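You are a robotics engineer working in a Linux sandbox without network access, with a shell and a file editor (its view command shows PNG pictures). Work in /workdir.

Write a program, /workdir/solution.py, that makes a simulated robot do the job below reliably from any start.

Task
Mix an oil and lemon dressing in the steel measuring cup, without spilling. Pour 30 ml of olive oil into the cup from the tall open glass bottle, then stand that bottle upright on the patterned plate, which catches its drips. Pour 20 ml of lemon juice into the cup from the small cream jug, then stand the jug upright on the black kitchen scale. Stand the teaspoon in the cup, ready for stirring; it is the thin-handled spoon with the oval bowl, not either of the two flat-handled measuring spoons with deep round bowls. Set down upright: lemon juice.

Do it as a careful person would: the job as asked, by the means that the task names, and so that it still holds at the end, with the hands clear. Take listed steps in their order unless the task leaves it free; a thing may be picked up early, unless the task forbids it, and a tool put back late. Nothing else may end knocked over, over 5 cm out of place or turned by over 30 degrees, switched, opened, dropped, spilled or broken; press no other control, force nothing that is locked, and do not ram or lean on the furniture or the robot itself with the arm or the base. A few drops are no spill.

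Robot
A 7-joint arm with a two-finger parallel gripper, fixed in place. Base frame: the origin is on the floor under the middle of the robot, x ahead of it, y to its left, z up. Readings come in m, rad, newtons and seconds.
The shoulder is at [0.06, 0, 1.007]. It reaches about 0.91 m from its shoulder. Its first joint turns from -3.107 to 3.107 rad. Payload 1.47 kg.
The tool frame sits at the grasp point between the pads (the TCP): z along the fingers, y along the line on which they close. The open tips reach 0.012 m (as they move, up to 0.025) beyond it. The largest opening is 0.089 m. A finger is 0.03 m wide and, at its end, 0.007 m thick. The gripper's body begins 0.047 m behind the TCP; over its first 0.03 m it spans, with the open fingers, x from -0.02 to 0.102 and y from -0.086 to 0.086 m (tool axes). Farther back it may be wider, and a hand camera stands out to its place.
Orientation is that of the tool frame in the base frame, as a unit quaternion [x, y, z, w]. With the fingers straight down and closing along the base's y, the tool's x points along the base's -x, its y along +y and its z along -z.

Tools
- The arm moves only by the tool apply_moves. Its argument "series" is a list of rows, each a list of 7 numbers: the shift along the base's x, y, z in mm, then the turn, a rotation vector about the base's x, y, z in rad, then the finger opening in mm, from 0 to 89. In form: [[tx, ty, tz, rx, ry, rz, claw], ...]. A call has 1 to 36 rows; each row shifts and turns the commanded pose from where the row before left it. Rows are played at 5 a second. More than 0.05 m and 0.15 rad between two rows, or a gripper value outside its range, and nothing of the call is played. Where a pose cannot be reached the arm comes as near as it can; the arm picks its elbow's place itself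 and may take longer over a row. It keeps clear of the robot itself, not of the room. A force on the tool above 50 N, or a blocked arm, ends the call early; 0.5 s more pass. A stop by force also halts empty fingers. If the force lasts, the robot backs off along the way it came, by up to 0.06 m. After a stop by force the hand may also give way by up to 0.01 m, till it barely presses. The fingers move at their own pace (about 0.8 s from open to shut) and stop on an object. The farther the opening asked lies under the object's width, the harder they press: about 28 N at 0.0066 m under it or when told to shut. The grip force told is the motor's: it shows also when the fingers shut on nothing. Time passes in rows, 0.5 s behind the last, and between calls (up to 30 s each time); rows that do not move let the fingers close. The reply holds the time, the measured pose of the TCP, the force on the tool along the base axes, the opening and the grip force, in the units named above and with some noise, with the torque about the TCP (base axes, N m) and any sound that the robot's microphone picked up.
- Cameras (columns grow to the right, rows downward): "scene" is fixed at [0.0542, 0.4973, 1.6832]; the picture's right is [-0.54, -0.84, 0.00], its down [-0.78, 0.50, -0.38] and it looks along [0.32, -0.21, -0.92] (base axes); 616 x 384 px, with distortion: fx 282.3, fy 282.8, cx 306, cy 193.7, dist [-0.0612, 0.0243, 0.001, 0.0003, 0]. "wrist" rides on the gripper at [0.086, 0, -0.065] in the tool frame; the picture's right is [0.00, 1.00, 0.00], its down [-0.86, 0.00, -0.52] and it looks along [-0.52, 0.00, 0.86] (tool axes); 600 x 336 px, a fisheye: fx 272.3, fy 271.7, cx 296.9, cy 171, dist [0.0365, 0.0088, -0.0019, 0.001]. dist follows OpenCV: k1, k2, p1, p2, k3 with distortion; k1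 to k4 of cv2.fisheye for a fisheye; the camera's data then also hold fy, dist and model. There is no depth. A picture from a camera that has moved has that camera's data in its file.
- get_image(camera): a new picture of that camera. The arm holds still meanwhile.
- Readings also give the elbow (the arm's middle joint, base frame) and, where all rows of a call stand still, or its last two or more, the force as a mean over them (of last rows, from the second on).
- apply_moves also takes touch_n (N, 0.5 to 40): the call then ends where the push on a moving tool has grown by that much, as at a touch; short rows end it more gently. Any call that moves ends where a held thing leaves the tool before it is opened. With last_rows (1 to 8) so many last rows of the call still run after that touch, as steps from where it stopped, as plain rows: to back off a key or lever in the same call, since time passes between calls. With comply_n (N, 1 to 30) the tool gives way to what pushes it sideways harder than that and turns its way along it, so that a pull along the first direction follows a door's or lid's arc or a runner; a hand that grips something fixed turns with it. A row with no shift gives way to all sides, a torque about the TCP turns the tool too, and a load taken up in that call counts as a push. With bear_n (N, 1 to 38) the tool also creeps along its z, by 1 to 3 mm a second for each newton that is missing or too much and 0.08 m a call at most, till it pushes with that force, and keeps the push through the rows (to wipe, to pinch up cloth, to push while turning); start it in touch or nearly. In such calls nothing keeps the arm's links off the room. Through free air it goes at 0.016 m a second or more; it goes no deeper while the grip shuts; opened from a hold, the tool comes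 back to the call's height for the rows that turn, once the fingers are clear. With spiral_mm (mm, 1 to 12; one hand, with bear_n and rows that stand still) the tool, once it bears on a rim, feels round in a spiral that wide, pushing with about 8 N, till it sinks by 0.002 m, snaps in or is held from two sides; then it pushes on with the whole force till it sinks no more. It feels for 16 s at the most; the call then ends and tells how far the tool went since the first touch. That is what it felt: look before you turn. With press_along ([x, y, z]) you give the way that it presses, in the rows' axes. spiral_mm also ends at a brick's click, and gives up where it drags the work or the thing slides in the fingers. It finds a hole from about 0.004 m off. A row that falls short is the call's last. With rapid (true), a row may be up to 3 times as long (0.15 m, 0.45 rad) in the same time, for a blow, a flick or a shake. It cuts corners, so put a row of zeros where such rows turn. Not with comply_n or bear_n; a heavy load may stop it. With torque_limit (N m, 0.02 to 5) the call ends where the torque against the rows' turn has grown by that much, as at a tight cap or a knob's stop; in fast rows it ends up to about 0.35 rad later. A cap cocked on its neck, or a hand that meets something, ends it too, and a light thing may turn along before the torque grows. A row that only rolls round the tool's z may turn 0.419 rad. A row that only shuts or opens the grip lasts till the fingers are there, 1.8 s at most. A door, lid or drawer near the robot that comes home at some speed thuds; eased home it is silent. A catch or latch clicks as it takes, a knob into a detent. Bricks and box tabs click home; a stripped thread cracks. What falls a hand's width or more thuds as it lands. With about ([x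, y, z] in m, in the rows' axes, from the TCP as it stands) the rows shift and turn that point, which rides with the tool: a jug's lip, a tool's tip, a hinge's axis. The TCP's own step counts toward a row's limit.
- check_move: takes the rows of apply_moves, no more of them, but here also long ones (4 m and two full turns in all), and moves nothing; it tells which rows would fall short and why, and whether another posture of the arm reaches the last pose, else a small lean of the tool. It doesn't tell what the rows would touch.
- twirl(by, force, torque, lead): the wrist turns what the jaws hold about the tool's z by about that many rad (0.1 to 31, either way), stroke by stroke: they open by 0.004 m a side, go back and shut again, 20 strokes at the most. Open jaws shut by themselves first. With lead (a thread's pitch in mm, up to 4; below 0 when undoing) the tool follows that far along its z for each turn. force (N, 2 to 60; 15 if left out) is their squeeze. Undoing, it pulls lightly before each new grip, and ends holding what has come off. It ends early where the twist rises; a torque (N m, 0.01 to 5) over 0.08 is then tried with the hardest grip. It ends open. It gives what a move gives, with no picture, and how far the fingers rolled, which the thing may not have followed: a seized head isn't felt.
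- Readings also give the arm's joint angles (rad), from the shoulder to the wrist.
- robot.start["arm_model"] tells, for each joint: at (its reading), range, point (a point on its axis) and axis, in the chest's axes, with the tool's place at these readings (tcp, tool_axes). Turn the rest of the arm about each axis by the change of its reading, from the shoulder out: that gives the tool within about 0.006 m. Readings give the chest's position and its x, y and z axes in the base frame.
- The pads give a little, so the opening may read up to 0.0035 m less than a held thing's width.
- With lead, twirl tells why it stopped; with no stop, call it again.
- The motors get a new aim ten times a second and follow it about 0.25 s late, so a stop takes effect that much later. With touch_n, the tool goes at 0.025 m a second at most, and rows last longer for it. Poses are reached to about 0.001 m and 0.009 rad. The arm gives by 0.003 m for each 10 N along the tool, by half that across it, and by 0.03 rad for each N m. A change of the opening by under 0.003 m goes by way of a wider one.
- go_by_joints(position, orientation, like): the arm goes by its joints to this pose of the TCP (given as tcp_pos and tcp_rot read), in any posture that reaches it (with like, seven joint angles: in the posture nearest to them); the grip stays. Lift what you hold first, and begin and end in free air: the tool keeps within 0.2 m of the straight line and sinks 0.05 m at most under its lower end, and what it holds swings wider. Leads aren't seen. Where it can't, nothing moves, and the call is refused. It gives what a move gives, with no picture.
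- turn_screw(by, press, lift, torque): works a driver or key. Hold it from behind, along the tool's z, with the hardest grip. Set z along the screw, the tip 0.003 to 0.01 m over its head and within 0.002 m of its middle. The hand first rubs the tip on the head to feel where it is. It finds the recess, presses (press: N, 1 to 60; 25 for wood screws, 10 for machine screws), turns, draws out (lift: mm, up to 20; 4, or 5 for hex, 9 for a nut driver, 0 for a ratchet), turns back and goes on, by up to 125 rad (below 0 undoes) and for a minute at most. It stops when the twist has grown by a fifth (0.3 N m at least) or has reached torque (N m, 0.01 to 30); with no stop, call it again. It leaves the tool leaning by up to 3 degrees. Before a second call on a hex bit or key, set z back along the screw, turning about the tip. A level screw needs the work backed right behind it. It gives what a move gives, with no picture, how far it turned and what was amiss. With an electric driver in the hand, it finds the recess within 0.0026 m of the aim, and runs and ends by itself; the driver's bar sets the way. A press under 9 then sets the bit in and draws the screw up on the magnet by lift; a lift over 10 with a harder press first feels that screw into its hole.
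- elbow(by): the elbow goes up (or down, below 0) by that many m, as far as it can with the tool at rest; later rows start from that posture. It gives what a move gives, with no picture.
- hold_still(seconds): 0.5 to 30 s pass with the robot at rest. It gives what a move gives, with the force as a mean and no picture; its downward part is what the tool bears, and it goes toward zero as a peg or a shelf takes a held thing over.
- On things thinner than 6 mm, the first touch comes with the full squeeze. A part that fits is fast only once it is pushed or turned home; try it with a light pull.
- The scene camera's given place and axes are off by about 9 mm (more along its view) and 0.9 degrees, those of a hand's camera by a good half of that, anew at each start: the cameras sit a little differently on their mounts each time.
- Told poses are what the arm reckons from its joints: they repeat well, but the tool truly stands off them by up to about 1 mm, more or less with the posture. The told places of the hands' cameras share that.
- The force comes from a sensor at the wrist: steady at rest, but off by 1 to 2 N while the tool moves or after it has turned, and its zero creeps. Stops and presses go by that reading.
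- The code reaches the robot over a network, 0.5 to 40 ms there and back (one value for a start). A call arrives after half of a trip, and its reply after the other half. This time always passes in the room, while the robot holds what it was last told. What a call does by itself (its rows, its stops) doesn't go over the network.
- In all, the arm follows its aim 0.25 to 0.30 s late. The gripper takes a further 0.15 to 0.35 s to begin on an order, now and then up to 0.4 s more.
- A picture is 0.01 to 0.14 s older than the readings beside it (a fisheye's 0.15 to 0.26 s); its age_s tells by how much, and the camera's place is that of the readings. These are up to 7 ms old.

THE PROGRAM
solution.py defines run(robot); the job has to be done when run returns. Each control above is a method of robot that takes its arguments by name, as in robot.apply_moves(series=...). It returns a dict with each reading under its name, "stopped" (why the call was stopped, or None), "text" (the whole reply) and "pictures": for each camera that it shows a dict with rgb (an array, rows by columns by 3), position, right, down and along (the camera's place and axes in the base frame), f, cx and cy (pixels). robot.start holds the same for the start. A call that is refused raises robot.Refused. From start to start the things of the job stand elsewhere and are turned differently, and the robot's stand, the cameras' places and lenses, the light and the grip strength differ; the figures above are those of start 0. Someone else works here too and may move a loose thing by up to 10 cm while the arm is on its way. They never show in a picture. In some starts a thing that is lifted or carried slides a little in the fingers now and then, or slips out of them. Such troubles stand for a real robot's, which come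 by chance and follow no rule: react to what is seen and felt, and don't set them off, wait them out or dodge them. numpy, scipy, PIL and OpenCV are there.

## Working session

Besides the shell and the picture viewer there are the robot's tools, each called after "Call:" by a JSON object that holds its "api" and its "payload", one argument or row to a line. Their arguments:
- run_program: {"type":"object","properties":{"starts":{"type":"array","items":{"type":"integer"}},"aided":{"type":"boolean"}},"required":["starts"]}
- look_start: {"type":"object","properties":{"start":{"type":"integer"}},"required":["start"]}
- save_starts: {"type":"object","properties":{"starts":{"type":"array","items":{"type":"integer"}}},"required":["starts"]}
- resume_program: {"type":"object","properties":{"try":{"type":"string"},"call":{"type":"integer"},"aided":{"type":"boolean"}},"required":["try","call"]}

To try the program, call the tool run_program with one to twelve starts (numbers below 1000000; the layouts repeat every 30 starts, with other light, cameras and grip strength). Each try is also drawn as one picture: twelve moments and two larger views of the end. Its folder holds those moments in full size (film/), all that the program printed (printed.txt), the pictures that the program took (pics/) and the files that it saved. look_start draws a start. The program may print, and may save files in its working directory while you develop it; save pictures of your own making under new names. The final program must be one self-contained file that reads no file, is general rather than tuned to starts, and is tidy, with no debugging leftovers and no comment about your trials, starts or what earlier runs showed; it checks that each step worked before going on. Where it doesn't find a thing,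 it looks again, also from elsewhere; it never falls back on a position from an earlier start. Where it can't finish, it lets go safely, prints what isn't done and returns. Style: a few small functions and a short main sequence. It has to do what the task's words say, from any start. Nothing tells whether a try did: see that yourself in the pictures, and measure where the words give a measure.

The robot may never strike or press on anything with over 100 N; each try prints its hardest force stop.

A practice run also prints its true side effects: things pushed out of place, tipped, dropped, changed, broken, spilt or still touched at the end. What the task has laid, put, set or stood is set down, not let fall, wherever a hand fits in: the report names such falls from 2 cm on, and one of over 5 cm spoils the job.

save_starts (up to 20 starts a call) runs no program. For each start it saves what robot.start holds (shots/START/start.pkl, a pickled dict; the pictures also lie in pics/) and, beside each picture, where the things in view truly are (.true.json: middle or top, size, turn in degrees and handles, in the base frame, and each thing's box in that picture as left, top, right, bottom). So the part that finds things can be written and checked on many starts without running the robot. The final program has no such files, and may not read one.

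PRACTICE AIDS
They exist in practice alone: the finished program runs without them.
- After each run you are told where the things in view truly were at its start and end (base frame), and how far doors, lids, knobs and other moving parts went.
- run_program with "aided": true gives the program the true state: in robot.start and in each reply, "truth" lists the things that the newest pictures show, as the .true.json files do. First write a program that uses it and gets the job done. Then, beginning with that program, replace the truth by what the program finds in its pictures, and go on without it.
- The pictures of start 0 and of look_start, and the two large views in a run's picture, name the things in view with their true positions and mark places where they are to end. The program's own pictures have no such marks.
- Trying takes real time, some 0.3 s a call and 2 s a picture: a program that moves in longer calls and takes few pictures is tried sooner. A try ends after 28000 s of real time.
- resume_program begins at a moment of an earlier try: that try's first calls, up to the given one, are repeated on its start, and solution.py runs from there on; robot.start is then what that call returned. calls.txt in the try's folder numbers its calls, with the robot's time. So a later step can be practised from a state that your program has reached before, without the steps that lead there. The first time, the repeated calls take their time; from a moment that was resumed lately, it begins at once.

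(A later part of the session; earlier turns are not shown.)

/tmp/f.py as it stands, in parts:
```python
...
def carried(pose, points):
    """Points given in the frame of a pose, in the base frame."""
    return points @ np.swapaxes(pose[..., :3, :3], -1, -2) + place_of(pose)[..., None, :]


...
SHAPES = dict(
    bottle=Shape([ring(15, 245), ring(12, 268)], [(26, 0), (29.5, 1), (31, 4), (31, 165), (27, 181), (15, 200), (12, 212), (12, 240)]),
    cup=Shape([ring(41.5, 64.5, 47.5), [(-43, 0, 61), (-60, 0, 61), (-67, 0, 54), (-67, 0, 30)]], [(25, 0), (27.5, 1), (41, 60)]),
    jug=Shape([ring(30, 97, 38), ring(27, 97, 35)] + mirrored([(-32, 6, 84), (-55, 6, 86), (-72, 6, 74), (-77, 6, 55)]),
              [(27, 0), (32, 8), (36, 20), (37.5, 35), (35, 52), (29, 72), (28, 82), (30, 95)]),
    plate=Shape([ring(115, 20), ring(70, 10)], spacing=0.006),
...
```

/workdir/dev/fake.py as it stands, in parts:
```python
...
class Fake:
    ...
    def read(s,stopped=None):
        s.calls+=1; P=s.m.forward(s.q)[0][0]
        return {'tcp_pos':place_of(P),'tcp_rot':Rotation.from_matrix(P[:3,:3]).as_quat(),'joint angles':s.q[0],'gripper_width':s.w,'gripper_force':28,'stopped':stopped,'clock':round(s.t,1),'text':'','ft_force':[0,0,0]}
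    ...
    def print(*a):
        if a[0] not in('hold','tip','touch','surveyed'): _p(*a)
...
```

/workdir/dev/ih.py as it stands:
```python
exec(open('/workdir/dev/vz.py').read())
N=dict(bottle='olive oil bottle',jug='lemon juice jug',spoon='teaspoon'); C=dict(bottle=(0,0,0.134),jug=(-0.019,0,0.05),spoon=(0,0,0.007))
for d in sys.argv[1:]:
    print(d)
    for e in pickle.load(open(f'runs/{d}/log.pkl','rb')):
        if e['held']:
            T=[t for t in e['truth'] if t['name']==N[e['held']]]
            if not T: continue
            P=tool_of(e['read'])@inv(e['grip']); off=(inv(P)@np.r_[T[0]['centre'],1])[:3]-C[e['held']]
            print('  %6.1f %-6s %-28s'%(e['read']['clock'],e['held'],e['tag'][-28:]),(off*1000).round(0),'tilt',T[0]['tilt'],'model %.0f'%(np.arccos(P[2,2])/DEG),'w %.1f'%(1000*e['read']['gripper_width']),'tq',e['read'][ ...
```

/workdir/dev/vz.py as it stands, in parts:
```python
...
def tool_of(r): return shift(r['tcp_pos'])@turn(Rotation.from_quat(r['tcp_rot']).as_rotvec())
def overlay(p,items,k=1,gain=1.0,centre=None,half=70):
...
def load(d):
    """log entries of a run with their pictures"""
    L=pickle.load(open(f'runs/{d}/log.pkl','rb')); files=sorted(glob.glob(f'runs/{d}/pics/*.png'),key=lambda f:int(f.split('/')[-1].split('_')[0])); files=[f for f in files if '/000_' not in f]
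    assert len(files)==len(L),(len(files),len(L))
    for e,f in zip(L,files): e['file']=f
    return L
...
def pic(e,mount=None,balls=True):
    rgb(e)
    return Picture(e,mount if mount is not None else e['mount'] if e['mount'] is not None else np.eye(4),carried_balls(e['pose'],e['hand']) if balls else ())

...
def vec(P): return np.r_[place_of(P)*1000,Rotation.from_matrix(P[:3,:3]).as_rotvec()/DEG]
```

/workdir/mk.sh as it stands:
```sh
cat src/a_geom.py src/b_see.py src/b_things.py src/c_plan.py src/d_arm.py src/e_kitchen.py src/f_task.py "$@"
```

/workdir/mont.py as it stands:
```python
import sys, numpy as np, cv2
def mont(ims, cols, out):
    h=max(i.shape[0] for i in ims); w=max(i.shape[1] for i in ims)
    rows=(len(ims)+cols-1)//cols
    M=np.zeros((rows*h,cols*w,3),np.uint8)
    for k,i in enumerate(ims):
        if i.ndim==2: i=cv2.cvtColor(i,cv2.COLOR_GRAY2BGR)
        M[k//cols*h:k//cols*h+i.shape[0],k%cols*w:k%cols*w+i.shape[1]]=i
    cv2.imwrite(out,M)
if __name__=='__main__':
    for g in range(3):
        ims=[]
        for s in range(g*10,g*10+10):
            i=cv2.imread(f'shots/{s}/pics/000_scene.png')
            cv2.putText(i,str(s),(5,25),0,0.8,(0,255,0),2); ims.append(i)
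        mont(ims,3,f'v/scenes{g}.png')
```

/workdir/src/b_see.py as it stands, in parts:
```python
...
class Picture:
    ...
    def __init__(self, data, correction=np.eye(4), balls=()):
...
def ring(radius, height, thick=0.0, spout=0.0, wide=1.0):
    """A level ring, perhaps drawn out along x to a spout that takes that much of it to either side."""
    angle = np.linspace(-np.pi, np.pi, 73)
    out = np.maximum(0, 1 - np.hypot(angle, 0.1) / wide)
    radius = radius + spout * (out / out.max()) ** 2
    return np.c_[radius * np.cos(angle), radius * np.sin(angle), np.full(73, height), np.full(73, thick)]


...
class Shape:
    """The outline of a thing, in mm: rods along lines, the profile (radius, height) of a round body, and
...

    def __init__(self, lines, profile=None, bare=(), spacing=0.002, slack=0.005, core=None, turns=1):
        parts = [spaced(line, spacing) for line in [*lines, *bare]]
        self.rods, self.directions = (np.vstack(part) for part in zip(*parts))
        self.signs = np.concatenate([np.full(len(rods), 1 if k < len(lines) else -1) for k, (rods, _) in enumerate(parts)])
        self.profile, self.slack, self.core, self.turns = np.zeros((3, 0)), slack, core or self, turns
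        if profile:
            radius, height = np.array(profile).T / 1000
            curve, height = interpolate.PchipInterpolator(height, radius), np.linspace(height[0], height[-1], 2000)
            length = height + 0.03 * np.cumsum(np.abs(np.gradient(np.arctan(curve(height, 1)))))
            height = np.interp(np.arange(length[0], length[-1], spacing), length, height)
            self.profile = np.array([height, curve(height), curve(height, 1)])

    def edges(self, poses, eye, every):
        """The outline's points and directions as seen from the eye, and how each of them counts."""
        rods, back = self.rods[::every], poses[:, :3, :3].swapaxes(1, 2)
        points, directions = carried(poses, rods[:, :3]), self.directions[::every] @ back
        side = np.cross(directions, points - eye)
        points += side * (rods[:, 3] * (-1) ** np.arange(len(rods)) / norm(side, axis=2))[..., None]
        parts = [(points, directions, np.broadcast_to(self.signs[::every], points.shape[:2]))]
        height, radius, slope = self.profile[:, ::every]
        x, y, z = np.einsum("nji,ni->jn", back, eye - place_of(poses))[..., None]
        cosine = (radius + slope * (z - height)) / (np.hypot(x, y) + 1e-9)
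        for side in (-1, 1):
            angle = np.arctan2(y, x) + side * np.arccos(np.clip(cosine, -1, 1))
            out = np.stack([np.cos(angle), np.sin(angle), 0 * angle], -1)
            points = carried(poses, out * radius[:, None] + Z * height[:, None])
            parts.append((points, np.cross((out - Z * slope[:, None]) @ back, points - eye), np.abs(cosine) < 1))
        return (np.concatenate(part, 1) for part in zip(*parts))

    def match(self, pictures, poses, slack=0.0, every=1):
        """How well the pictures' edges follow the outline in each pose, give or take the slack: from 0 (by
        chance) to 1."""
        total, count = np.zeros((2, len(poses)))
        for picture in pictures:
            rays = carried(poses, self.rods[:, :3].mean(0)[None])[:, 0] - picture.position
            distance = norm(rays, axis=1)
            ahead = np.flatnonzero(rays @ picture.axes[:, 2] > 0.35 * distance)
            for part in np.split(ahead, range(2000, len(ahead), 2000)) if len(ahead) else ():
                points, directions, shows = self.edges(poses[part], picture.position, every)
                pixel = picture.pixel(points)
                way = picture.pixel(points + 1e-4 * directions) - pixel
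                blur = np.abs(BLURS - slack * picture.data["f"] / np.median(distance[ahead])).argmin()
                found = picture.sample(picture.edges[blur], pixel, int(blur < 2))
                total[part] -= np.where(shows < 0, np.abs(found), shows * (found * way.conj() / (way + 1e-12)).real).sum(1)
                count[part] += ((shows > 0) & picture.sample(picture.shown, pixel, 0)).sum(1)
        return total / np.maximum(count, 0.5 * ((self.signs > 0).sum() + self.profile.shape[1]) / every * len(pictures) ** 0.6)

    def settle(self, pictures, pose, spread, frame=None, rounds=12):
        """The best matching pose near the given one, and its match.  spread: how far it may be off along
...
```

```bash
cd /workdir && OMP_NUM_THREADS=1 python3 dev/t_ih.py bottle 009_start2 009_start3 009_start7 009_start15 009_start27; cat /tmp/tid.txt | tail -7
```

```text
009_start2
  ake/check_hold m [0. 0.] tcp [  0.   0. 125.] rot [-0.  0. -0.] rep 0.0mm 0.0d err [-0. -0.  1.] tilt 0.1 0 w 61.9
  our/find_again m [0.11 0.16] tcp [  0.2   0.7 139.8] rot [-1.1 -0.3 -0. ] rep 10.7mm 3.8d err [  4.   3. -13.] tilt 19.8 20 w 61.9
  pour/dose      m [0.23 0.23] tcp [ -0.1   0.5 127.9] rot [-6.9  1.6 -0. ] rep 1.3mm 0.4d err [-2.  1. -0.] tilt 65.0 64 w 61.9
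  pour/dose      m [0.23 0.22] tcp [ -0.3   0.3 127. ] rot [-7.8  1.6 -0. ] rep 0.8mm 0.3d err [-2.  0.  0.] tilt 65.3 64 w 61.9
  pour/dose      m [0.22 0.23] tcp [ -0.3   0.2 126.7] rot [-8.1  1.6 -0. ] rep 1.5mm 0.6d err [-1. -0. -1.] tilt 65.4 64 w 61.9
  pour/dose      m [0.23 0.23] tcp [ -0.3   0.3 127. ] rot [-7.8  1.8 -0. ] rep 1.9mm 0.9d err [-2. -0. -0.] tilt 65.1 64 w 61.9
  pour/dose      m [0.2  0.21] tcp [ -0.6   0.2 125.2] rot [-10.1   2.   -0. ] rep 3.0mm 1.3d err [-1. -1.  1.] tilt 65.9 64 w 61.9
  pour/dose      m [0.23 0.25] tcp [ -0.5   0.6 126.6] rot [-9.3  1.6  0. ] rep 2.3mm 0.9d err [-1.  0.  0.] tilt 65.9 64 w 61.9
  own/find_again m [0.18 0.19] tcp [ -0.4   0.6 126.4] rot [-7.9  0.7  0.1] rep 1.0mm 0.3d err [-1. -0. -1.] tilt 27.6 20 w 61.9
009_start3
  ake/check_hold m [0.53 0.47] tcp [ -1.    0.6 123.5] rot [-0.  0.  0.] rep 0.9mm 0.4d err [ 1. -1.  2.] tilt 0.5 0 w 61.9
  our/find_again m [0.3  0.31] tcp [ -0.9   0.5 124.3] rot [ 1.1 -3.5  0. ] rep 7.1mm 3.2d err [ 0. -1.  1.] tilt 21.9 18 w 61.9
  pour/dose      m [0.21 0.19] tcp [ -1.2   0.2 123. ] rot [ 0.3 -5.2 -0. ] rep 5.5mm 2.0d err [-0.  2.  1.] tilt 63.7 63 w 61.9
  pour/dose      m [0.25 0.26] tcp [ -1.1   0.1 124.7] rot [ 0.7 -4.  -0. ] rep 0.4mm 0.1d err [ 1.  0. -0.] tilt 63.1 63 w 61.9
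  pour/dose      m [0.29 0.29] tcp [ -1.2  -0.1 126.1] rot [ 1.  -3.2 -0. ] rep 0.3mm 0.1d err [ 1. -1. -1.] tilt 62.9 63 w 61.9
  pour/dose      m [0.26 0.23] tcp [ -1.2  -0.6 128.8] rot [ 0.5 -1.6 -0. ] rep 2.7mm 1.1d err [ 1.  1. -1.] tilt 63.0 62 w 61.2
  pour/dose      m [0.33 0.25] tcp [ -1.2  -0.7 127.7] rot [ 1.  -0.9  0. ] rep 1.5mm 0.6d err [1. 1. 0.] tilt 62.3 62 w 61.2
  pour/dose      m [0.27 0.24] tcp [ -1.2  -0.6 129.2] rot [ 0.6 -0.3  0. ] rep 1.7mm 0.6d err [ 2.  0. -0.] tilt 62.5 62 w 61.2
  own/find_again m [0.22 0.23] tcp [ -1.3  -0.6 129.9] rot [ 1.8 -1.3  0. ] rep 0.7mm 0.2d err [1. 1. 2.] tilt 18.2 16 w 61.2
009_start7
  ake/check_hold m [0. 0.] tcp [  0.   0. 125.] rot [-0. -0. -0.] rep 0.1mm 0.0d err [-1. -0. 36.] tilt 0.1 0 w 61.2
  our/find_again m [0.17 0.13] tcp [ -0.   -0.  141.3] rot [ 0.9  1.  -0. ] rep 2.5mm 0.5d err [-1. -6. 19.] tilt 18.6 18 w 61.2
  pour/dose      m [0.14 0.15] tcp [  0.   -0.1 145.4] rot [0.8 1.1 0. ] rep 1.2mm 0.5d err [-10. -15.  10.] tilt 62.6 61 w 61.2
  pour/dose      m [0.14 0.1 ] tcp [  0.   -0.2 144.9] rot [ 1.1  1.3 -0. ] rep 2.9mm 1.1d err [ -9. -15.  11.] tilt 63.0 61 w 61.2
  pour/dose      m [0.12 0.11] tcp [  0.   -0.2 142.2] rot [ 0.7 -0.2 -0. ] rep 0.6mm 0.2d err [-14. -21.  14.] tilt 61.5 61 w 61.2
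  pour/dose      m [0.1  0.11] tcp [ -0.1  -0.3 143.2] rot [ 1.3 -0.3 -0. ] rep 2.1mm 0.7d err [-14. -20.  14.] tilt 61.7 61 w 61.2
  pour/dose      m [0.11 0.1 ] tcp [ -0.6  -0.1 136.2] rot [ 1.8  0.2 -0. ] rep 1.3mm 0.7d err [-15. -27.  18.] tilt 62.8 61 w 61.5
  pour/dose      m [0.14 0.15] tcp [ -0.5  -0.5 140.6] rot [-5.1 -1.1 -0. ] rep 2.4mm 1.1d err [-16. -28.  20.] tilt 57.5 57 w 62.1
  own/find_again m [0.16 0.15] tcp [ -0.7  -0.6 148.1] rot [-9.  -4.1  0.1] rep 1.5mm 0.4d err [ 5. -9. 29.] tilt 13.1 11 w 62.1
                 m [0.11 0.08] tcp [ -0.9  -0.6 148.8] rot [-1.8 -0.7  0.1] rep 6.1mm 2.4d err [ 2.  1. 18.] tilt 4.1 3 w 61.2
009_start15
  ake/check_hold m [0. 0.] tcp [ -0.  -0. 125.] rot [0. 0. 0.] rep 0.0mm 0.1d err [ 0. -0. 40.] tilt 0.2 0 w 63.1
  our/find_again m [0.19 0.17] tcp [  0.    0.  146.4] rot [-1.7  0.9  0. ] rep 7.6mm 1.3d err [ 6.  1. 18.] tilt 19.8 19 w 63.1
  pour/dose      m [0.19 0.18] tcp [  0.5  -0.1 149.7] rot [-1.8  0.3  0. ] rep 2.2mm 0.7d err [ 10. -13.   8.] tilt 63.0 62 w 63.1
  pour/dose      m [0.21 0.23] tcp [  0.7   0.  149.6] rot [-1.7  0.4  0. ] rep 20.8mm 4.2d err [ 10. -13.   8.] tilt 62.8 62 w 63.1
  pour/dose      m [0.25 0.24] tcp [  0.9   0.2 149.1] rot [-1.6  0.4  0. ] rep 3.1mm 0.2d err [ 10. -13.   9.] tilt 63.2 62 w 63.1
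  pour/dose      m [0.23 0.24] tcp [  1.    0.3 165.1] rot [-0.  -0.3  0. ] rep 16.5mm 1.4d err [ 2. -2.  1.] tilt 62.4 62 w 63.1
  pour/dose      m [0.21 0.22] tcp [  0.8   0.2 166.8] rot [-3.8  0.8  0. ] rep 13.7mm 4.7d err [2. 1. 1.] tilt 64.1 62 w 63.1
  pour/dose      m [0.21 0.19] tcp [  0.6   0.1 166.9] rot [-4.3  1.5 -0. ] rep 3.0mm 0.9d err [3. 1. 1.] tilt 64.0 62 w 63.1
  own/find_again m [0.22 0.21] tcp [  0.6  -0.  166.6] rot [-3.6  1.6 -0. ] rep 2.3mm 0.8d err [-1.  1.  2.] tilt 20.6 16 w 63.1
                 m [0.22 0.22] tcp [  0.5  -0.5 162.2] rot [-2.4  1.3 -0. ] rep 1.4mm 0.6d err [ 4. -1.  1.] tilt 1.7 0 w 63.1
009_start27
  ake/check_hold m [0. 0.] tcp [  0.   0. 125.] rot [ 0.  0. -0.] rep 0.0mm 0.0d err [-1.  1.  1.] tilt 0.2 0 w 62.0
  our/find_again m [0.27 0.21] tcp [  0.2  -0.1 126.2] rot [ 2. -1.  0.] rep 3.0mm 1.3d err [-0.  1. -1.] tilt 12.4 12 w 62.0
  pour/dose      m [0.22 0.18] tcp [  0.1  -0.2 127.4] rot [ 1.9 -1.4 -0. ] rep 0.9mm 0.4d err [-0.  2. -1.] tilt 51.4 51 w 62.0
  pour/dose      m [0.18 0.17] tcp [  0.1  -0.5 126.7] rot [ 2.4 -1.3  0. ] rep 1.0mm 0.4d err [ 0.  2. -0.] tilt 51.9 51 w 62.0
  pour/dose      m [0.24 0.26] tcp [ -0.2  -0.3 123. ] rot [ 2.7 -2.  -0. ] rep 2.5mm 0.7d err [ 2. -1.  1.] tilt 51.7 51 w 62.0
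  pour/dose      m [0.25 0.25] tcp [ -0.3  -0.3 128.8] rot [ 2.1 -2.  -0. ] rep 0.2mm 0.1d err [1. 1. 0.] tilt 51.2 50 w 61.2
  pour/dose      m [0.22 0.24] tcp [ -0.4  -0.3 129.8] rot [ 1.9 -1.8 -0. ] rep 0.3mm 0.0d err [ 1.  1. -1.] tilt 51.3 51 w 61.2
  pour/dose      m [0.28 0.24] tcp [ -0.4  -0.4 130. ] rot [ 2.  -1.4 -0. ] rep 2.6mm 0.4d err [3. 0. 2.] tilt 51.3 50 w 61.2
  own/find_again m [0.21 0.15] tcp [ -0.2  -0.3 131.6] rot [-0.1 -1.  -0. ] rep 4.3mm 1.8d err [-2.  2.  1.] tilt 11.5 11 w 61.2
009_start5 scale 0.68 1mm -0d | bowl 0.60 2mm  | aim [-0.09  0.05  0.03] | plate 0.57 1mm  | jug 0.30 1mm -0d | cup 0.38 2mm -1d | salt 0.29 4mm  | bottle 0.29 1mm  | spoon 0.35 1mm 0d 18s
009_start7 scale 0.54 3mm 0d | bowl 0.66 2mm  | aim [-0.29 -0.11  0.16] | plate 0.49 3mm  | jug 0.27 1mm 0d | cup 0.31 3mm 1d | salt 0.32 2mm  | bottle 0.52 3mm  | spoon 0.34 2mm 0d 20s
009_start9 scale 0.67 0mm -0d | bowl 0.56 1mm  | aim [-0.17  0.09 -0.06] | plate 0.62 0mm  | jug 0.29 0mm 1d | cup 0.52 2mm 170d | salt 0.29 1mm  | bottle 0.30 4mm  | spoon 0.36 2mm -0d 20s
009_start10 scale 0.53 6mm 0d | bowl 0.50 5mm  | aim [-0.28  0.41  0.36] | plate 0.51 2mm  | jug 0.19 5mm -146d | cup 0.42 1mm -4d | salt 0.27 4mm  | bottle 0.27 !!(0.30)593mm  | spoon 0.32 !!(0.30)396mm 92d 23s
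009_start11 scale 0.56 2mm 0d | bowl 0.60 2mm  | aim [-0.15  0.1  -0.12] | plate 0.53 2mm  | jug 0.42 3mm 115d | cup 0.49 1mm 156d | salt 0.31 3mm  | bottle 0.33 !!(0.21)575mm  | spoon 0.41 1mm -1d 21s
009_start13 scale 0.33 7mm -180d | bowl 0.18 !!(0.39)867mm  | aim [-0.56 -0.58 -0.05] | plate 0.55 2mm  | jug 0.20 !!(0.38)974mm -137d | cup 0.14 1004mm 22d | salt 0.34 4mm  | bottle 0.25 !!(0.24)675mm  | spoon 0.32 !!(0.34)456mm -161d 21s
009_start15 scale 0.46 7mm -0d | bowl 0.45 6mm  | aim [-0.73  0.1  -0.21] | plate 0.47 2mm  | jug 0.21 3mm -3d | cup 0.40 1mm -1d | salt 0.31 6mm  | bottle 0.21 3mm  | spoon 0.31 !!(0.27)369mm 100d 21s
```

View /workdir/v/s.png

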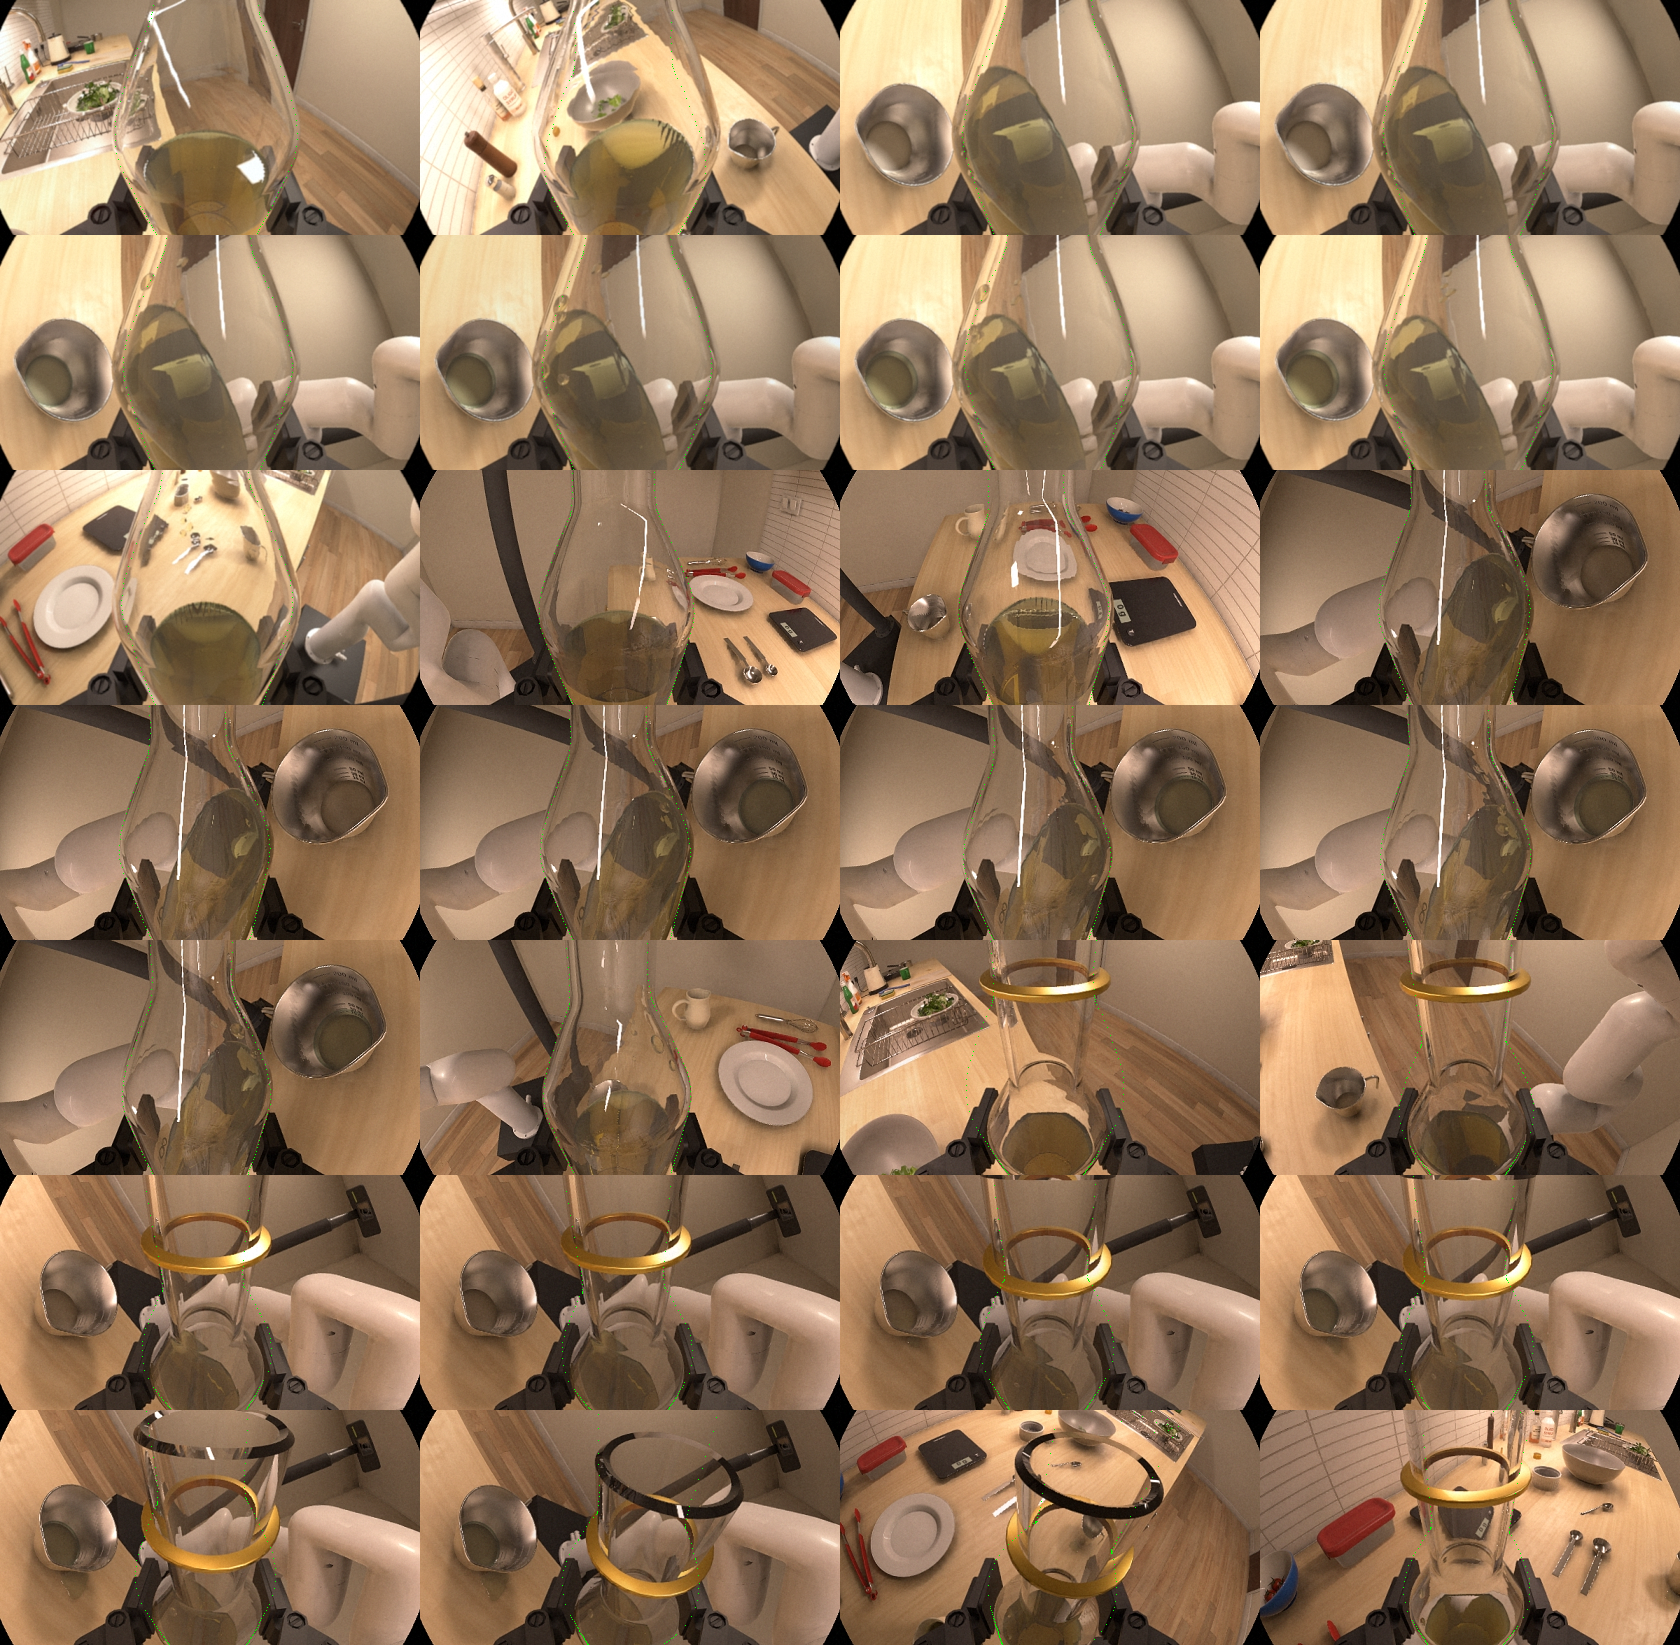

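```bash
cd /workdir && cat > /tmp/a.py <<'E'
exec(open('/workdir/dev/vz.py').read())
DB=pickle.load(open('dev/db.pkl','rb')); ims=[]
for d,i in (('009_start2',0),('009_start2',2),('009_start4',0),('009_start4',3),('009_start5',1),('009_start5',3)):
    e=[e for e in DB[d] if e['held']=='bottle' and e['cam']=='wrist'][i]; p=pic(e,balls=False)
    ims.append(overlay(p,[(SHAPES['bottle'],tool_of(e['read'])@inv(e['grip']),(0,255,0))],2,1.2)[:,300:900]); print(d,vec(e['mount']).round(1))
mont(ims,3,'v/s.png')
E
python3 /tmp/a.py; python3 dev/ih.py 009_start2 009_start3 009_start27 009_start22 009_start9| grep -E "^0|bottle"
```

```text
009_start2 [ 0.6  3.6  9.4 -0.1 -0.  -0.2]
009_start2 [ 0.6  3.6  9.4 -0.1 -0.  -0.2]
009_start4 [ 3.   0.  11.3  0.  -0.1  0.2]
009_start4 [ 3.   0.  11.3  0.  -0.1  0.2]
009_start5 [-2.2  1.6  2.2  0.1 -0.  -0.1]
009_start5 [-2.2  1.6  2.2  0.1 -0.  -0.1]
009_start2
    41.0 bottle pour/take/check_hold         [-0. -0. -1.] tilt 0 model 0 w 61.9 tq [0.08, -0.03, -0.04]
    48.5 bottle pour/find_again              [-1.  1. -1.] tilt 20 model 20 w 61.9 tq [-0.05, 0.12, -0.15]
    48.5 bottle pour/find_again              [-1.  1. -1.] tilt 20 model 20 w 61.9 tq [-0.05, 0.12, -0.15]
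    58.7 bottle pour/dose                    [ 0.  0. -1.] tilt 64 model 64 w 61.9 tq [-0.06, -0.23, 0.0]
    58.7 bottle pour/dose                    [ 0.  0. -1.] tilt 64 model 64 w 61.9 tq [-0.06, -0.23, 0.0]
    70.4 bottle pour/dose                    [-0. -0. -1.] tilt 64 model 64 w 61.9 tq [-0.11, -0.19, 0.05]
    80.6 bottle pour/dose                    [-0.  0. -1.] tilt 64 model 64 w 61.9 tq [-0.12, -0.18, -0.01]
    90.9 bottle pour/dose                    [ 0.  0. -1.] tilt 64 model 64 w 61.9 tq [-0.16, -0.14, 0.05]
   101.0 bottle pour/dose                    [ 0.  0. -1.] tilt 64 model 64 w 61.9 tq [-0.08, -0.22, 0.03]
   112.2 bottle set_down/find_again          [ 0. -1. -1.] tilt 20 model 20 w 61.9 tq [-0.07, 0.08, -0.27]
   112.2 bottle set_down/find_again          [ 0. -1. -1.] tilt 20 model 20 w 61.9 tq [-0.07, 0.08, -0.27]
   119.6 bottle set_down                     [ 0.  0. -1.] tilt 0 model 0 w 61.9 tq [-0.01, -0.03, -0.05]
009_start3
    40.5 bottle pour/take/check_hold         [-0. -0. -1.] tilt 0 model 0 w 61.9 tq [0.04, 0.02, 0.05]
    46.3 bottle pour/find_again              [-0.  0.  0.] tilt 18 model 19 w 61.9 tq [0.02, 0.03, 0.04]
    46.3 bottle pour/find_again              [-0.  0.  0.] tilt 18 model 19 w 61.9 tq [0.02, 0.03, 0.04]
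    56.3 bottle pour/dose                    [-0.  0.  0.] tilt 63 model 63 w 61.9 tq [0.15, -0.04, 0.13]
    56.3 bottle pour/dose                    [-0.  0.  0.] tilt 63 model 63 w 61.9 tq [0.15, -0.04, 0.13]
    67.3 bottle pour/dose                    [-0.  0.  0.] tilt 63 model 63 w 61.9 tq [0.16, -0.05, 0.1]
    76.8 bottle pour/dose                    [-1. -0. -4.] tilt 62 model 63 w 61.2 tq [0.18, -0.03, 0.17]
    86.4 bottle pour/dose                    [ 0.  0. -3.] tilt 62 model 63 w 61.2 tq [0.17, -0.05, 0.16]
    96.0 bottle pour/dose                    [ 0.  1. -4.] tilt 62 model 63 w 61.2 tq [0.16, -0.03, 0.15]
   105.2 bottle set_down/find_again          [-0.  0. -7.] tilt 16 model 18 w 61.2 tq [-0.01, -0.03, 0.21]
   105.2 bottle set_down/find_again          [-0.  0. -7.] tilt 16 model 18 w 61.2 tq [-0.01, -0.03, 0.21]
   111.2 bottle set_down                     [ 1. -0. -6.] tilt 3 model 0 w 61.2 tq [0.0, 0.0, 0.03]
009_start27
    39.2 bottle pour/take/check_hold         [ 0. -1. -1.] tilt 0 model 0 w 62.0 tq [-0.04, 0.0, 0.01]
    46.4 bottle pour/find_again              [-1. -1. -0.] tilt 12 model 12 w 62.0 tq [0.0, 0.05, -0.03]
    46.4 bottle pour/find_again              [-1. -1. -0.] tilt 12 model 12 w 62.0 tq [0.0, 0.05, -0.03]
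    58.4 bottle pour/dose                    [ 0. -1. -1.] tilt 51 model 51 w 62.0 tq [-0.14, -0.1, 0.02]
    58.4 bottle pour/dose                    [ 0. -1. -1.] tilt 51 model 51 w 62.0 tq [-0.14, -0.1, 0.02]
    69.8 bottle pour/dose                    [ 0. -2. -0.] tilt 51 model 51 w 62.0 tq [-0.16, -0.11, 0.05]
    79.9 bottle pour/dose                    [ 0. -1. -4.] tilt 50 model 51 w 61.2 tq [-0.13, -0.19, 0.04]
    89.7 bottle pour/dose                    [-0. -1. -4.] tilt 51 model 51 w 61.2 tq [-0.13, -0.19, 0.07]
    99.5 bottle pour/dose                    [ 1. -2. -7.] tilt 50 model 51 w 61.2 tq [-0.18, -0.12, 0.09]
   111.2 bottle set_down/find_again          [ 1. -2. -7.] tilt 11 model 12 w 61.2 tq [0.03, 0.0, -0.1]
   111.2 bottle set_down/find_again          [ 1. -2. -7.] tilt 11 model 12 w 61.2 tq [0.03, 0.0, -0.1]
   117.9 bottle set_down                     [  0.  -0. -10.] tilt 3 model 0 w 61.2 tq [0.01, 0.02, -0.01]
009_start22
    36.4 bottle pour/take/check_hold         [-1.  1. -0.] tilt 0 model 0 w 62.4 tq [0.06, 0.01, 0.0]
    40.9 bottle pour/find_again              [-0.  0.  0.] tilt 16 model 16 w 62.4 tq [-0.11, 0.01, 0.05]
    40.9 bottle pour/find_again              [-0.  0.  0.] tilt 16 model 16 w 62.4 tq [-0.11, 0.01, 0.05]
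    51.2 bottle pour/dose                    [-0. -0.  0.] tilt 65 model 65 w 62.4 tq [0.17, -0.08, 0.04]
    51.2 bottle pour/dose                    [-0. -0.  0.] tilt 65 model 65 w 62.4 tq [0.17, -0.08, 0.04]
    62.1 bottle pour/dose                    [ 0.  0. -1.] tilt 65 model 65 w 62.4 tq [0.16, -0.1, 0.02]
    71.9 bottle pour/dose                    [-1. -1.  0.] tilt 65 model 65 w 61.5 tq [0.15, -0.07, 0.07]
    81.5 bottle pour/dose                    [-0.  0.  0.] tilt 65 model 65 w 61.5 tq [0.17, -0.08, 0.03]
    91.0 bottle pour/dose                    [-1.  0. -0.] tilt 65 model 65 w 61.5 tq [0.16, -0.09, 0.04]
   100.9 bottle set_down/find_again          [-0. -1. -8.] tilt 17 model 18 w 61.2 tq [-0.02, -0.16, 0.05]
   100.9 bottle set_down/find_again          [-0. -1. -8.] tilt 17 model 18 w 61.2 tq [-0.02, -0.16, 0.05]
   106.9 bottle set_down                     [-0. -1. -9.] tilt 2 model 0 w 61.2 tq [-0.11, -0.13, 0.09]
009_start9
    36.5 bottle pour/take/check_hold         [-0.  0. -0.] tilt 0 model 0 w 61.9 tq [0.01, 0.01, 0.05]
    41.0 bottle pour/find_again              [0. 1. 0.] tilt 20 model 19 w 61.9 tq [0.07, 0.06, 0.04]
    41.0 bottle pour/find_again              [0. 1. 0.] tilt 20 model 19 w 61.9 tq [0.07, 0.06, 0.04]
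    51.3 bottle pour/dose                    [ 0. -1. -6.] tilt 55 model 55 w 61.2 tq [0.22, -0.05, 0.01]
    51.3 bottle pour/dose                    [ 0. -1. -6.] tilt 55 model 55 w 61.2 tq [0.22, -0.05, 0.01]
    62.5 bottle pour/dose                    [ 0. -1. -6.] tilt 55 model 55 w 61.2 tq [0.21, -0.04, 0.05]
    72.2 bottle pour/dose                    [ 1. -2. -6.] tilt 54 model 55 w 61.2 tq [0.2, -0.07, 0.07]
    82.1 bottle pour/dose                    [ 1. -1. -6.] tilt 55 model 55 w 61.2 tq [0.2, -0.08, 0.05]
    91.8 bottle pour/dose                    [  0.  -2. -11.] tilt 54 model 55 w 61.2 tq [0.21, -0.09, 0.09]
   102.5 bottle set_down/find_again          [  0.  -1. -12.] tilt 21 model 18 w 61.2 tq [0.06, -0.09, 0.08]
   102.5 bottle set_down/find_again          [  0.  -1. -12.] tilt 21 model 18 w 61.2 tq [0.06, -0.09, 0.08]
   108.4 bottle set_down                     [ -0.  -0. -12.] tilt 8 model 0 w 61.2 tq [-0.03, -0.07, 0.0]
```

View /workdir/v/s.png

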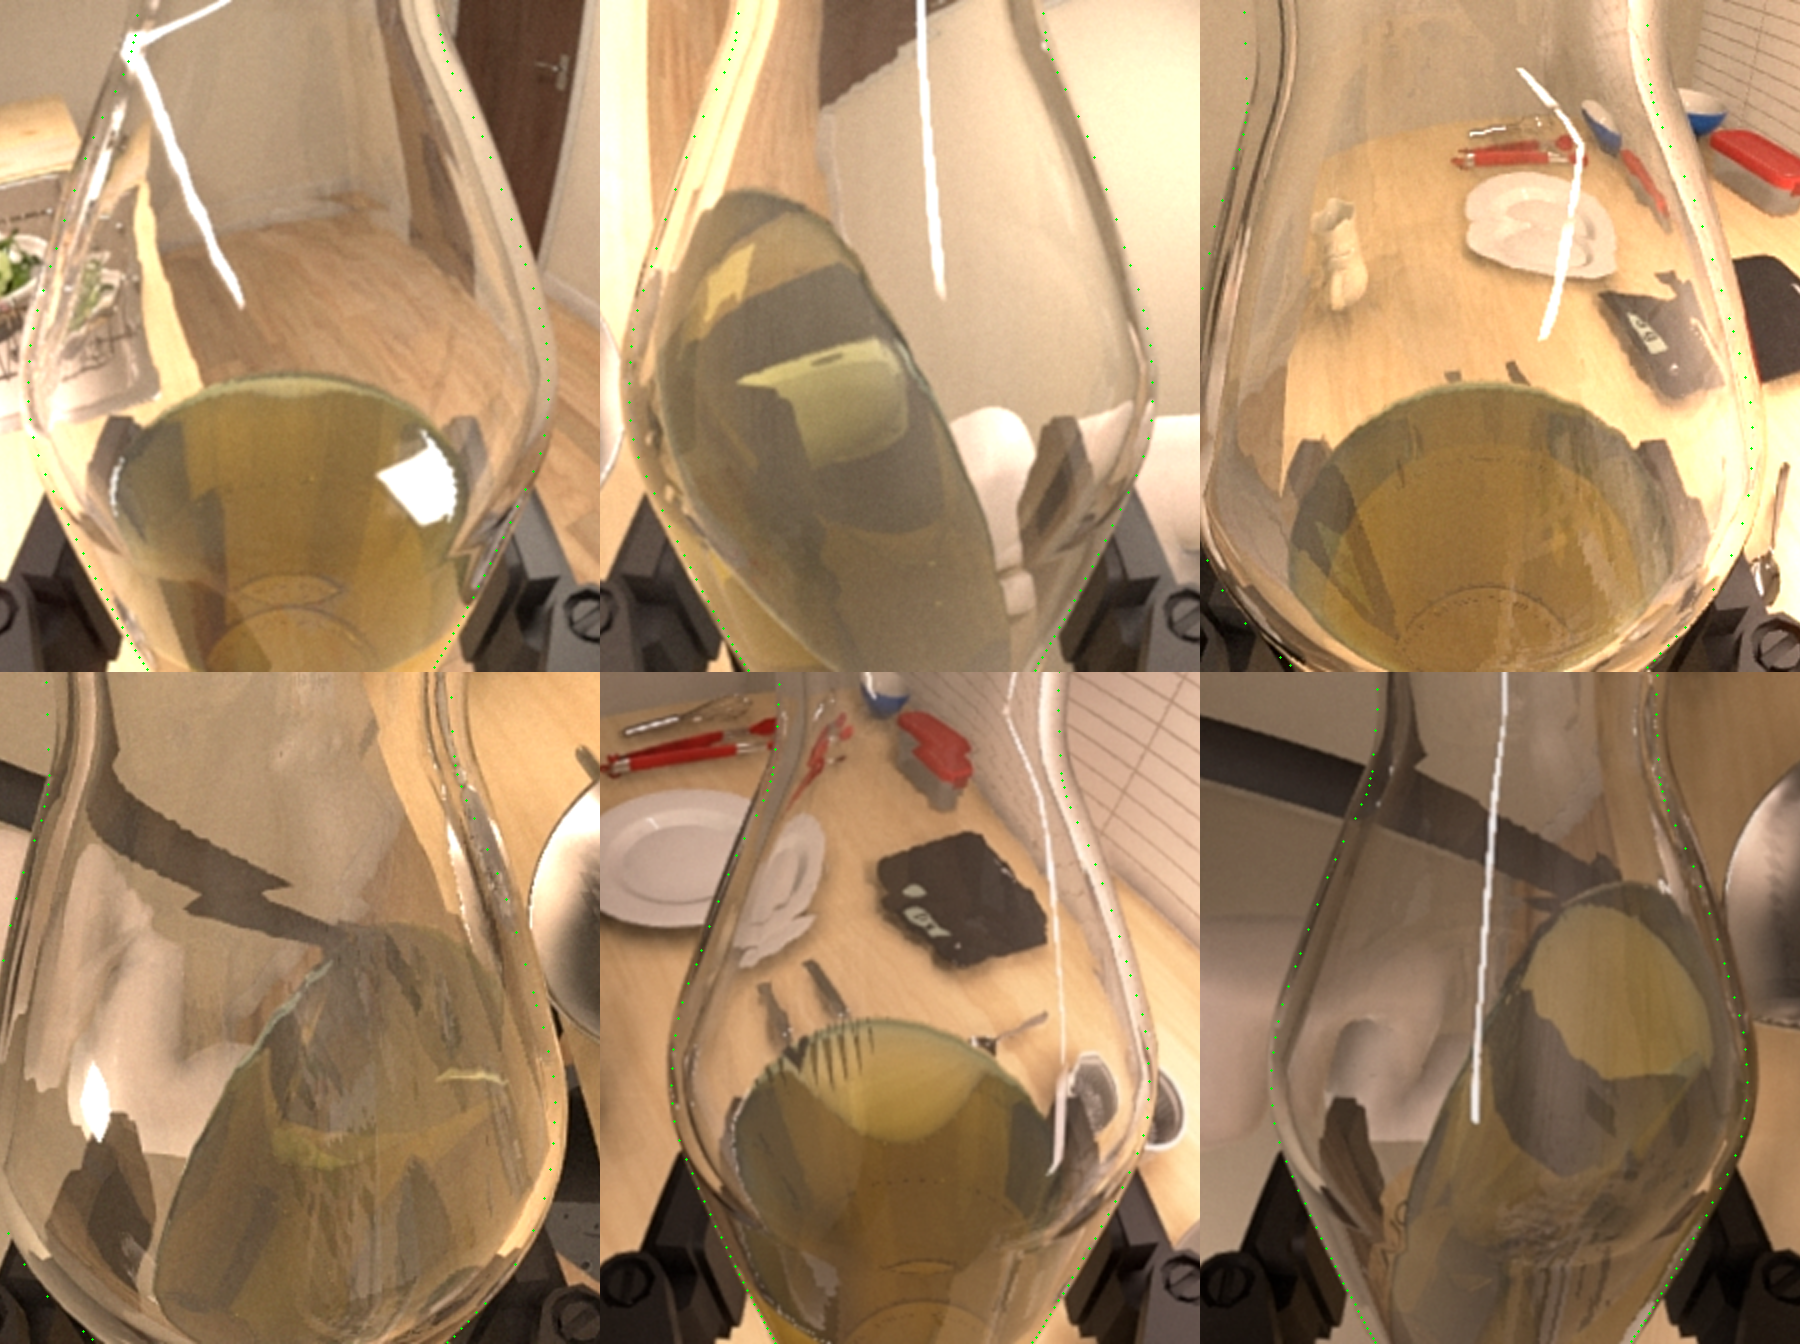

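```bash
cd /workdir && python3 - <<'E'
import re
s=open('src/b_see.py').read()
s=s.replace('''    def __init__(self, lines, profile=None, bare=(), spacing=0.002, slack=0.005, core=None, turns=1):''','''    def __init__(self, lines, profile=None, bare=(), margins=(), spacing=0.002, slack=0.005, core=None, turns=1):''')
s=s.replace('''        self.profile, self.slack, self.core, self.turns = np.zeros((3, 0)), slack, core or self, turns
''','''        self.profile, self.slack, self.core, self.turns = np.zeros((4, 0)), slack, core or self, turns
        self.middle = self.rods[:, :3].mean(0)
''')
s=s.replace('''            self.profile = np.array([height, curve(height), curve(height, 1)])
''','''            self.profile = np.hstack([[height, curve(height) + out / 1000, curve(height, 1), 0 * height + (-1 / len(margins) if out else 1)] for out in (0, *margins)])
            self.middle = Z * height.mean()
''')
s=s.replace("height, radius, slope = self.profile[:, ::every]","height, radius, slope, signs = self.profile[:, ::every]")
s=s.replace("points - eye), np.abs(cosine) < 1))","points - eye), signs * (np.abs(cosine) < 1)))")
s=s.replace("carried(poses, self.rods[:, :3].mean(0)[None])","carried(poses, self.middle[None])")
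s=s.replace("np.where(shows < 0, np.abs(found), shows * (found * way.conj() / (way + 1e-12)).real).sum(1)","(shows * np.where(shows < 0, -np.abs(found), (found * way.conj() / (way + 1e-12)).real)).sum(1)")
s=s.replace("+ self.profile.shape[1]) / every","+ (self.profile[3] > 0).sum()) / every")
open('src/b_see.py','w').write(s)
E
cat > dev/tune3.py <<'E'
exec(open('/workdir/dev/vz.py').read())
DB=pickle.load(open('dev/db.pkl','rb'))
HZ=np.array([110,160,166,170,175,180,185,190,195,200,205,210,220,240.])
def make(p,margins=()): return Shape([ring(12.6,245.7,1)],list(zip(p,HZ)),margins=margins,spacing=0.0012)
p=np.interp(HZ,[0,166,175,185,195,205,215,240],[31.2,31.2,29,24,18.8,13.6,12.2,12.2]); C=[]
for d,L in DB.items():
    if d[:3]!='009': continue
    E=[e for e in L if e['held']=='bottle' and e['cam']=='wrist']
    def off(e):
        T=[t for t in e['truth'] if t['name']=='olive oil bottle']; P=tool_of(e['read'])@inv(e['grip'])
        return norm((inv(P)@np.r_[T[0]['centre'],1])[:3]-(0,0,.134)) if T else 1
    E=[e for e in E if abs(e['read']['gripper_width']-E[0]['read']['gripper_width'])<.0003 and off(e)<.0025]
    E=E[:3]+E[-1:]
    if not E: continue
    P=[pic(e,balls=False) for e in E]
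    for q,e in zip(P,E): T=inv(tool_of(e['read'])); q.position=carried(T,q.position[None])[0]; q.axes=T[:3,:3]@q.axes; q.colour=None
    C.append((d,P,inv(E[0]['grip'])))
print([(c[0],len(c[1])) for c in C])
for it in range(5):
    sh=make(p); R=[sh.settle(P,G,[.0006,.0006,.0006,.001,.001,0],rounds=12) for _,P,G in C]; poses=[r[0] for r in R]
    off=np.array([vec(P@inv(c[2])) for c,P in zip(C,poses)]); print('match %.3f'%np.mean([x[1] for x in R]),'off',off.mean(0).round(2),off.std(0).round(2),flush=True)
    if it==4: break
    for sweep in range(2):
      for j in range(len(p)):
        xs=np.linspace(-2,2,9)*0.4*0.8**(2*it+sweep); ys=[]
        for x in xs:
            q=p.copy(); q[j]+=x; s=make(q); ys.append(np.mean([s.match(c[1],P[None],.0003 if it==0 else 0)[0] for c,P in zip(C,poses)]))
        ys=np.array(ys); w=np.exp((ys-ys.max())/(0.25*(ys.max()-ys.min())+1e-9)); p[j]+=w@xs/w.sum()
    print(p.round(2).tolist(),flush=True)
print(off.round(1),np.round([r[1] for r in R],2))
E
OMP_NUM_THREADS=1 python3 dev/tune3.py; tail -4 /tmp/tid.txt
```

```text
[('009_start10', 4), ('009_start11', 4), ('009_start13', 4), ('009_start2', 4), ('009_start22', 4), ('009_start27', 4), ('009_start3', 4), ('009_start4', 4), ('009_start5', 4), ('009_start9', 3)]
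match 0.314 off [ 1.36 -0.   -0.59  0.    0.01  0.  ] [0.67 0.62 0.8  0.01 0.03 0.06]
[31.17, 31.17, 31.1, 30.58, 29.11, 26.56, 23.94, 21.3, 18.64, 15.99, 13.67, 12.7, 11.78, 11.13]
match 0.324 off [ 1.02 -0.17 -0.43 -0.    0.01 -0.01] [0.91 0.49 0.85 0.01 0.04 0.05]
[31.02, 31.16, 31.08, 30.66, 29.2, 26.63, 23.95, 21.28, 18.63, 16.0, 13.71, 12.62, 11.54, 10.6]
match 0.338 off [ 1.37 -0.   -0.55 -0.    0.01 -0.01] [0.73 0.64 0.76 0.01 0.03 0.04]
[31.07, 31.13, 31.09, 30.68, 29.15, 26.64, 23.94, 21.32, 18.63, 16.04, 13.74, 12.63, 11.18, 10.28]
match 0.329 off [ 1.   -0.09 -0.6  -0.    0.01  0.  ] [0.71 0.58 0.74 0.01 0.03 0.06]
[31.09, 31.13, 31.04, 30.73, 29.33, 26.76, 23.95, 21.32, 18.63, 16.02, 13.75, 12.61, 11.07, 10.06]
match 0.336 off [ 1.06 -0.02 -0.59 -0.    0.   -0.02] [0.68 0.61 0.73 0.01 0.02 0.05]
[[ 0.2 -0.4  0.6  0.  -0.   0. ]
 [ 0.2 -1.2  0.1 -0.  -0.  -0.1]
 [ 1.1 -0.3 -1.5  0.   0.   0. ]
 [ 0.1 -0.2 -1.  -0.   0.  -0. ]
 [ 2.2  0.5 -1.5 -0.   0.  -0. ]
 [ 1.7 -0.3  0.6 -0.  -0.  -0.1]
 [ 1.7 -0.  -0.8  0.   0.   0. ]
 [ 1.   1.1 -0.6 -0.   0.  -0. ]
 [ 1.4  0.2 -1.  -0.   0.  -0. ]
 [ 1.   0.6 -0.8 -0.   0.  -0. ]] [0.32 0.29 0.23 0.35 0.36 0.34 0.37 0.36 0.45 0.29]
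009_start22 scale 0.58 3mm 0d | bowl 0.54 3mm  | aim [-0.02  0.12 -0.15] | plate 0.55 1mm  | jug 0.33 4mm 76d | cup 0.35 4mm -165d | salt 0.25 5mm  | bottle 0.29 1mm  | spoon 0.31 2mm -0d 20s
009_start27 scale 0.54 5mm -0d | bowl 0.67 5mm  | aim [-0.17 -0.36 -0.47] | plate 0.59 1mm  | jug 0.27 1mm -0d | cup 0.56 1mm 3d | salt 0.29 4mm  | bottle 0.23 8mm  | spoon 0.42 1mm 1d 22s
010_start0 scale 0.51 3mm -0d | bowl 0.36 1mm  | aim [-0.12  0.31 -0.43] | plate 0.53 1mm  | jug 0.45 2mm 2d | cup 0.39 1mm 3d | salt 0.27 5mm  | bottle 0.33 !!(0.25)587mm  | spoon 0.35 2mm 0d 19s
010_start1 scale 0.59 3mm 0d | bowl 0.59 2mm  | aim [-0.17 -0.04  0.13] | plate 0.50 3mm  | jug 0.19 !!(0.15)354mm -86d | cup 0.49 1mm -2d | salt 0.30 4mm  | bottle 0.30 3mm  | spoon 0.36 4mm 0d 22s
```

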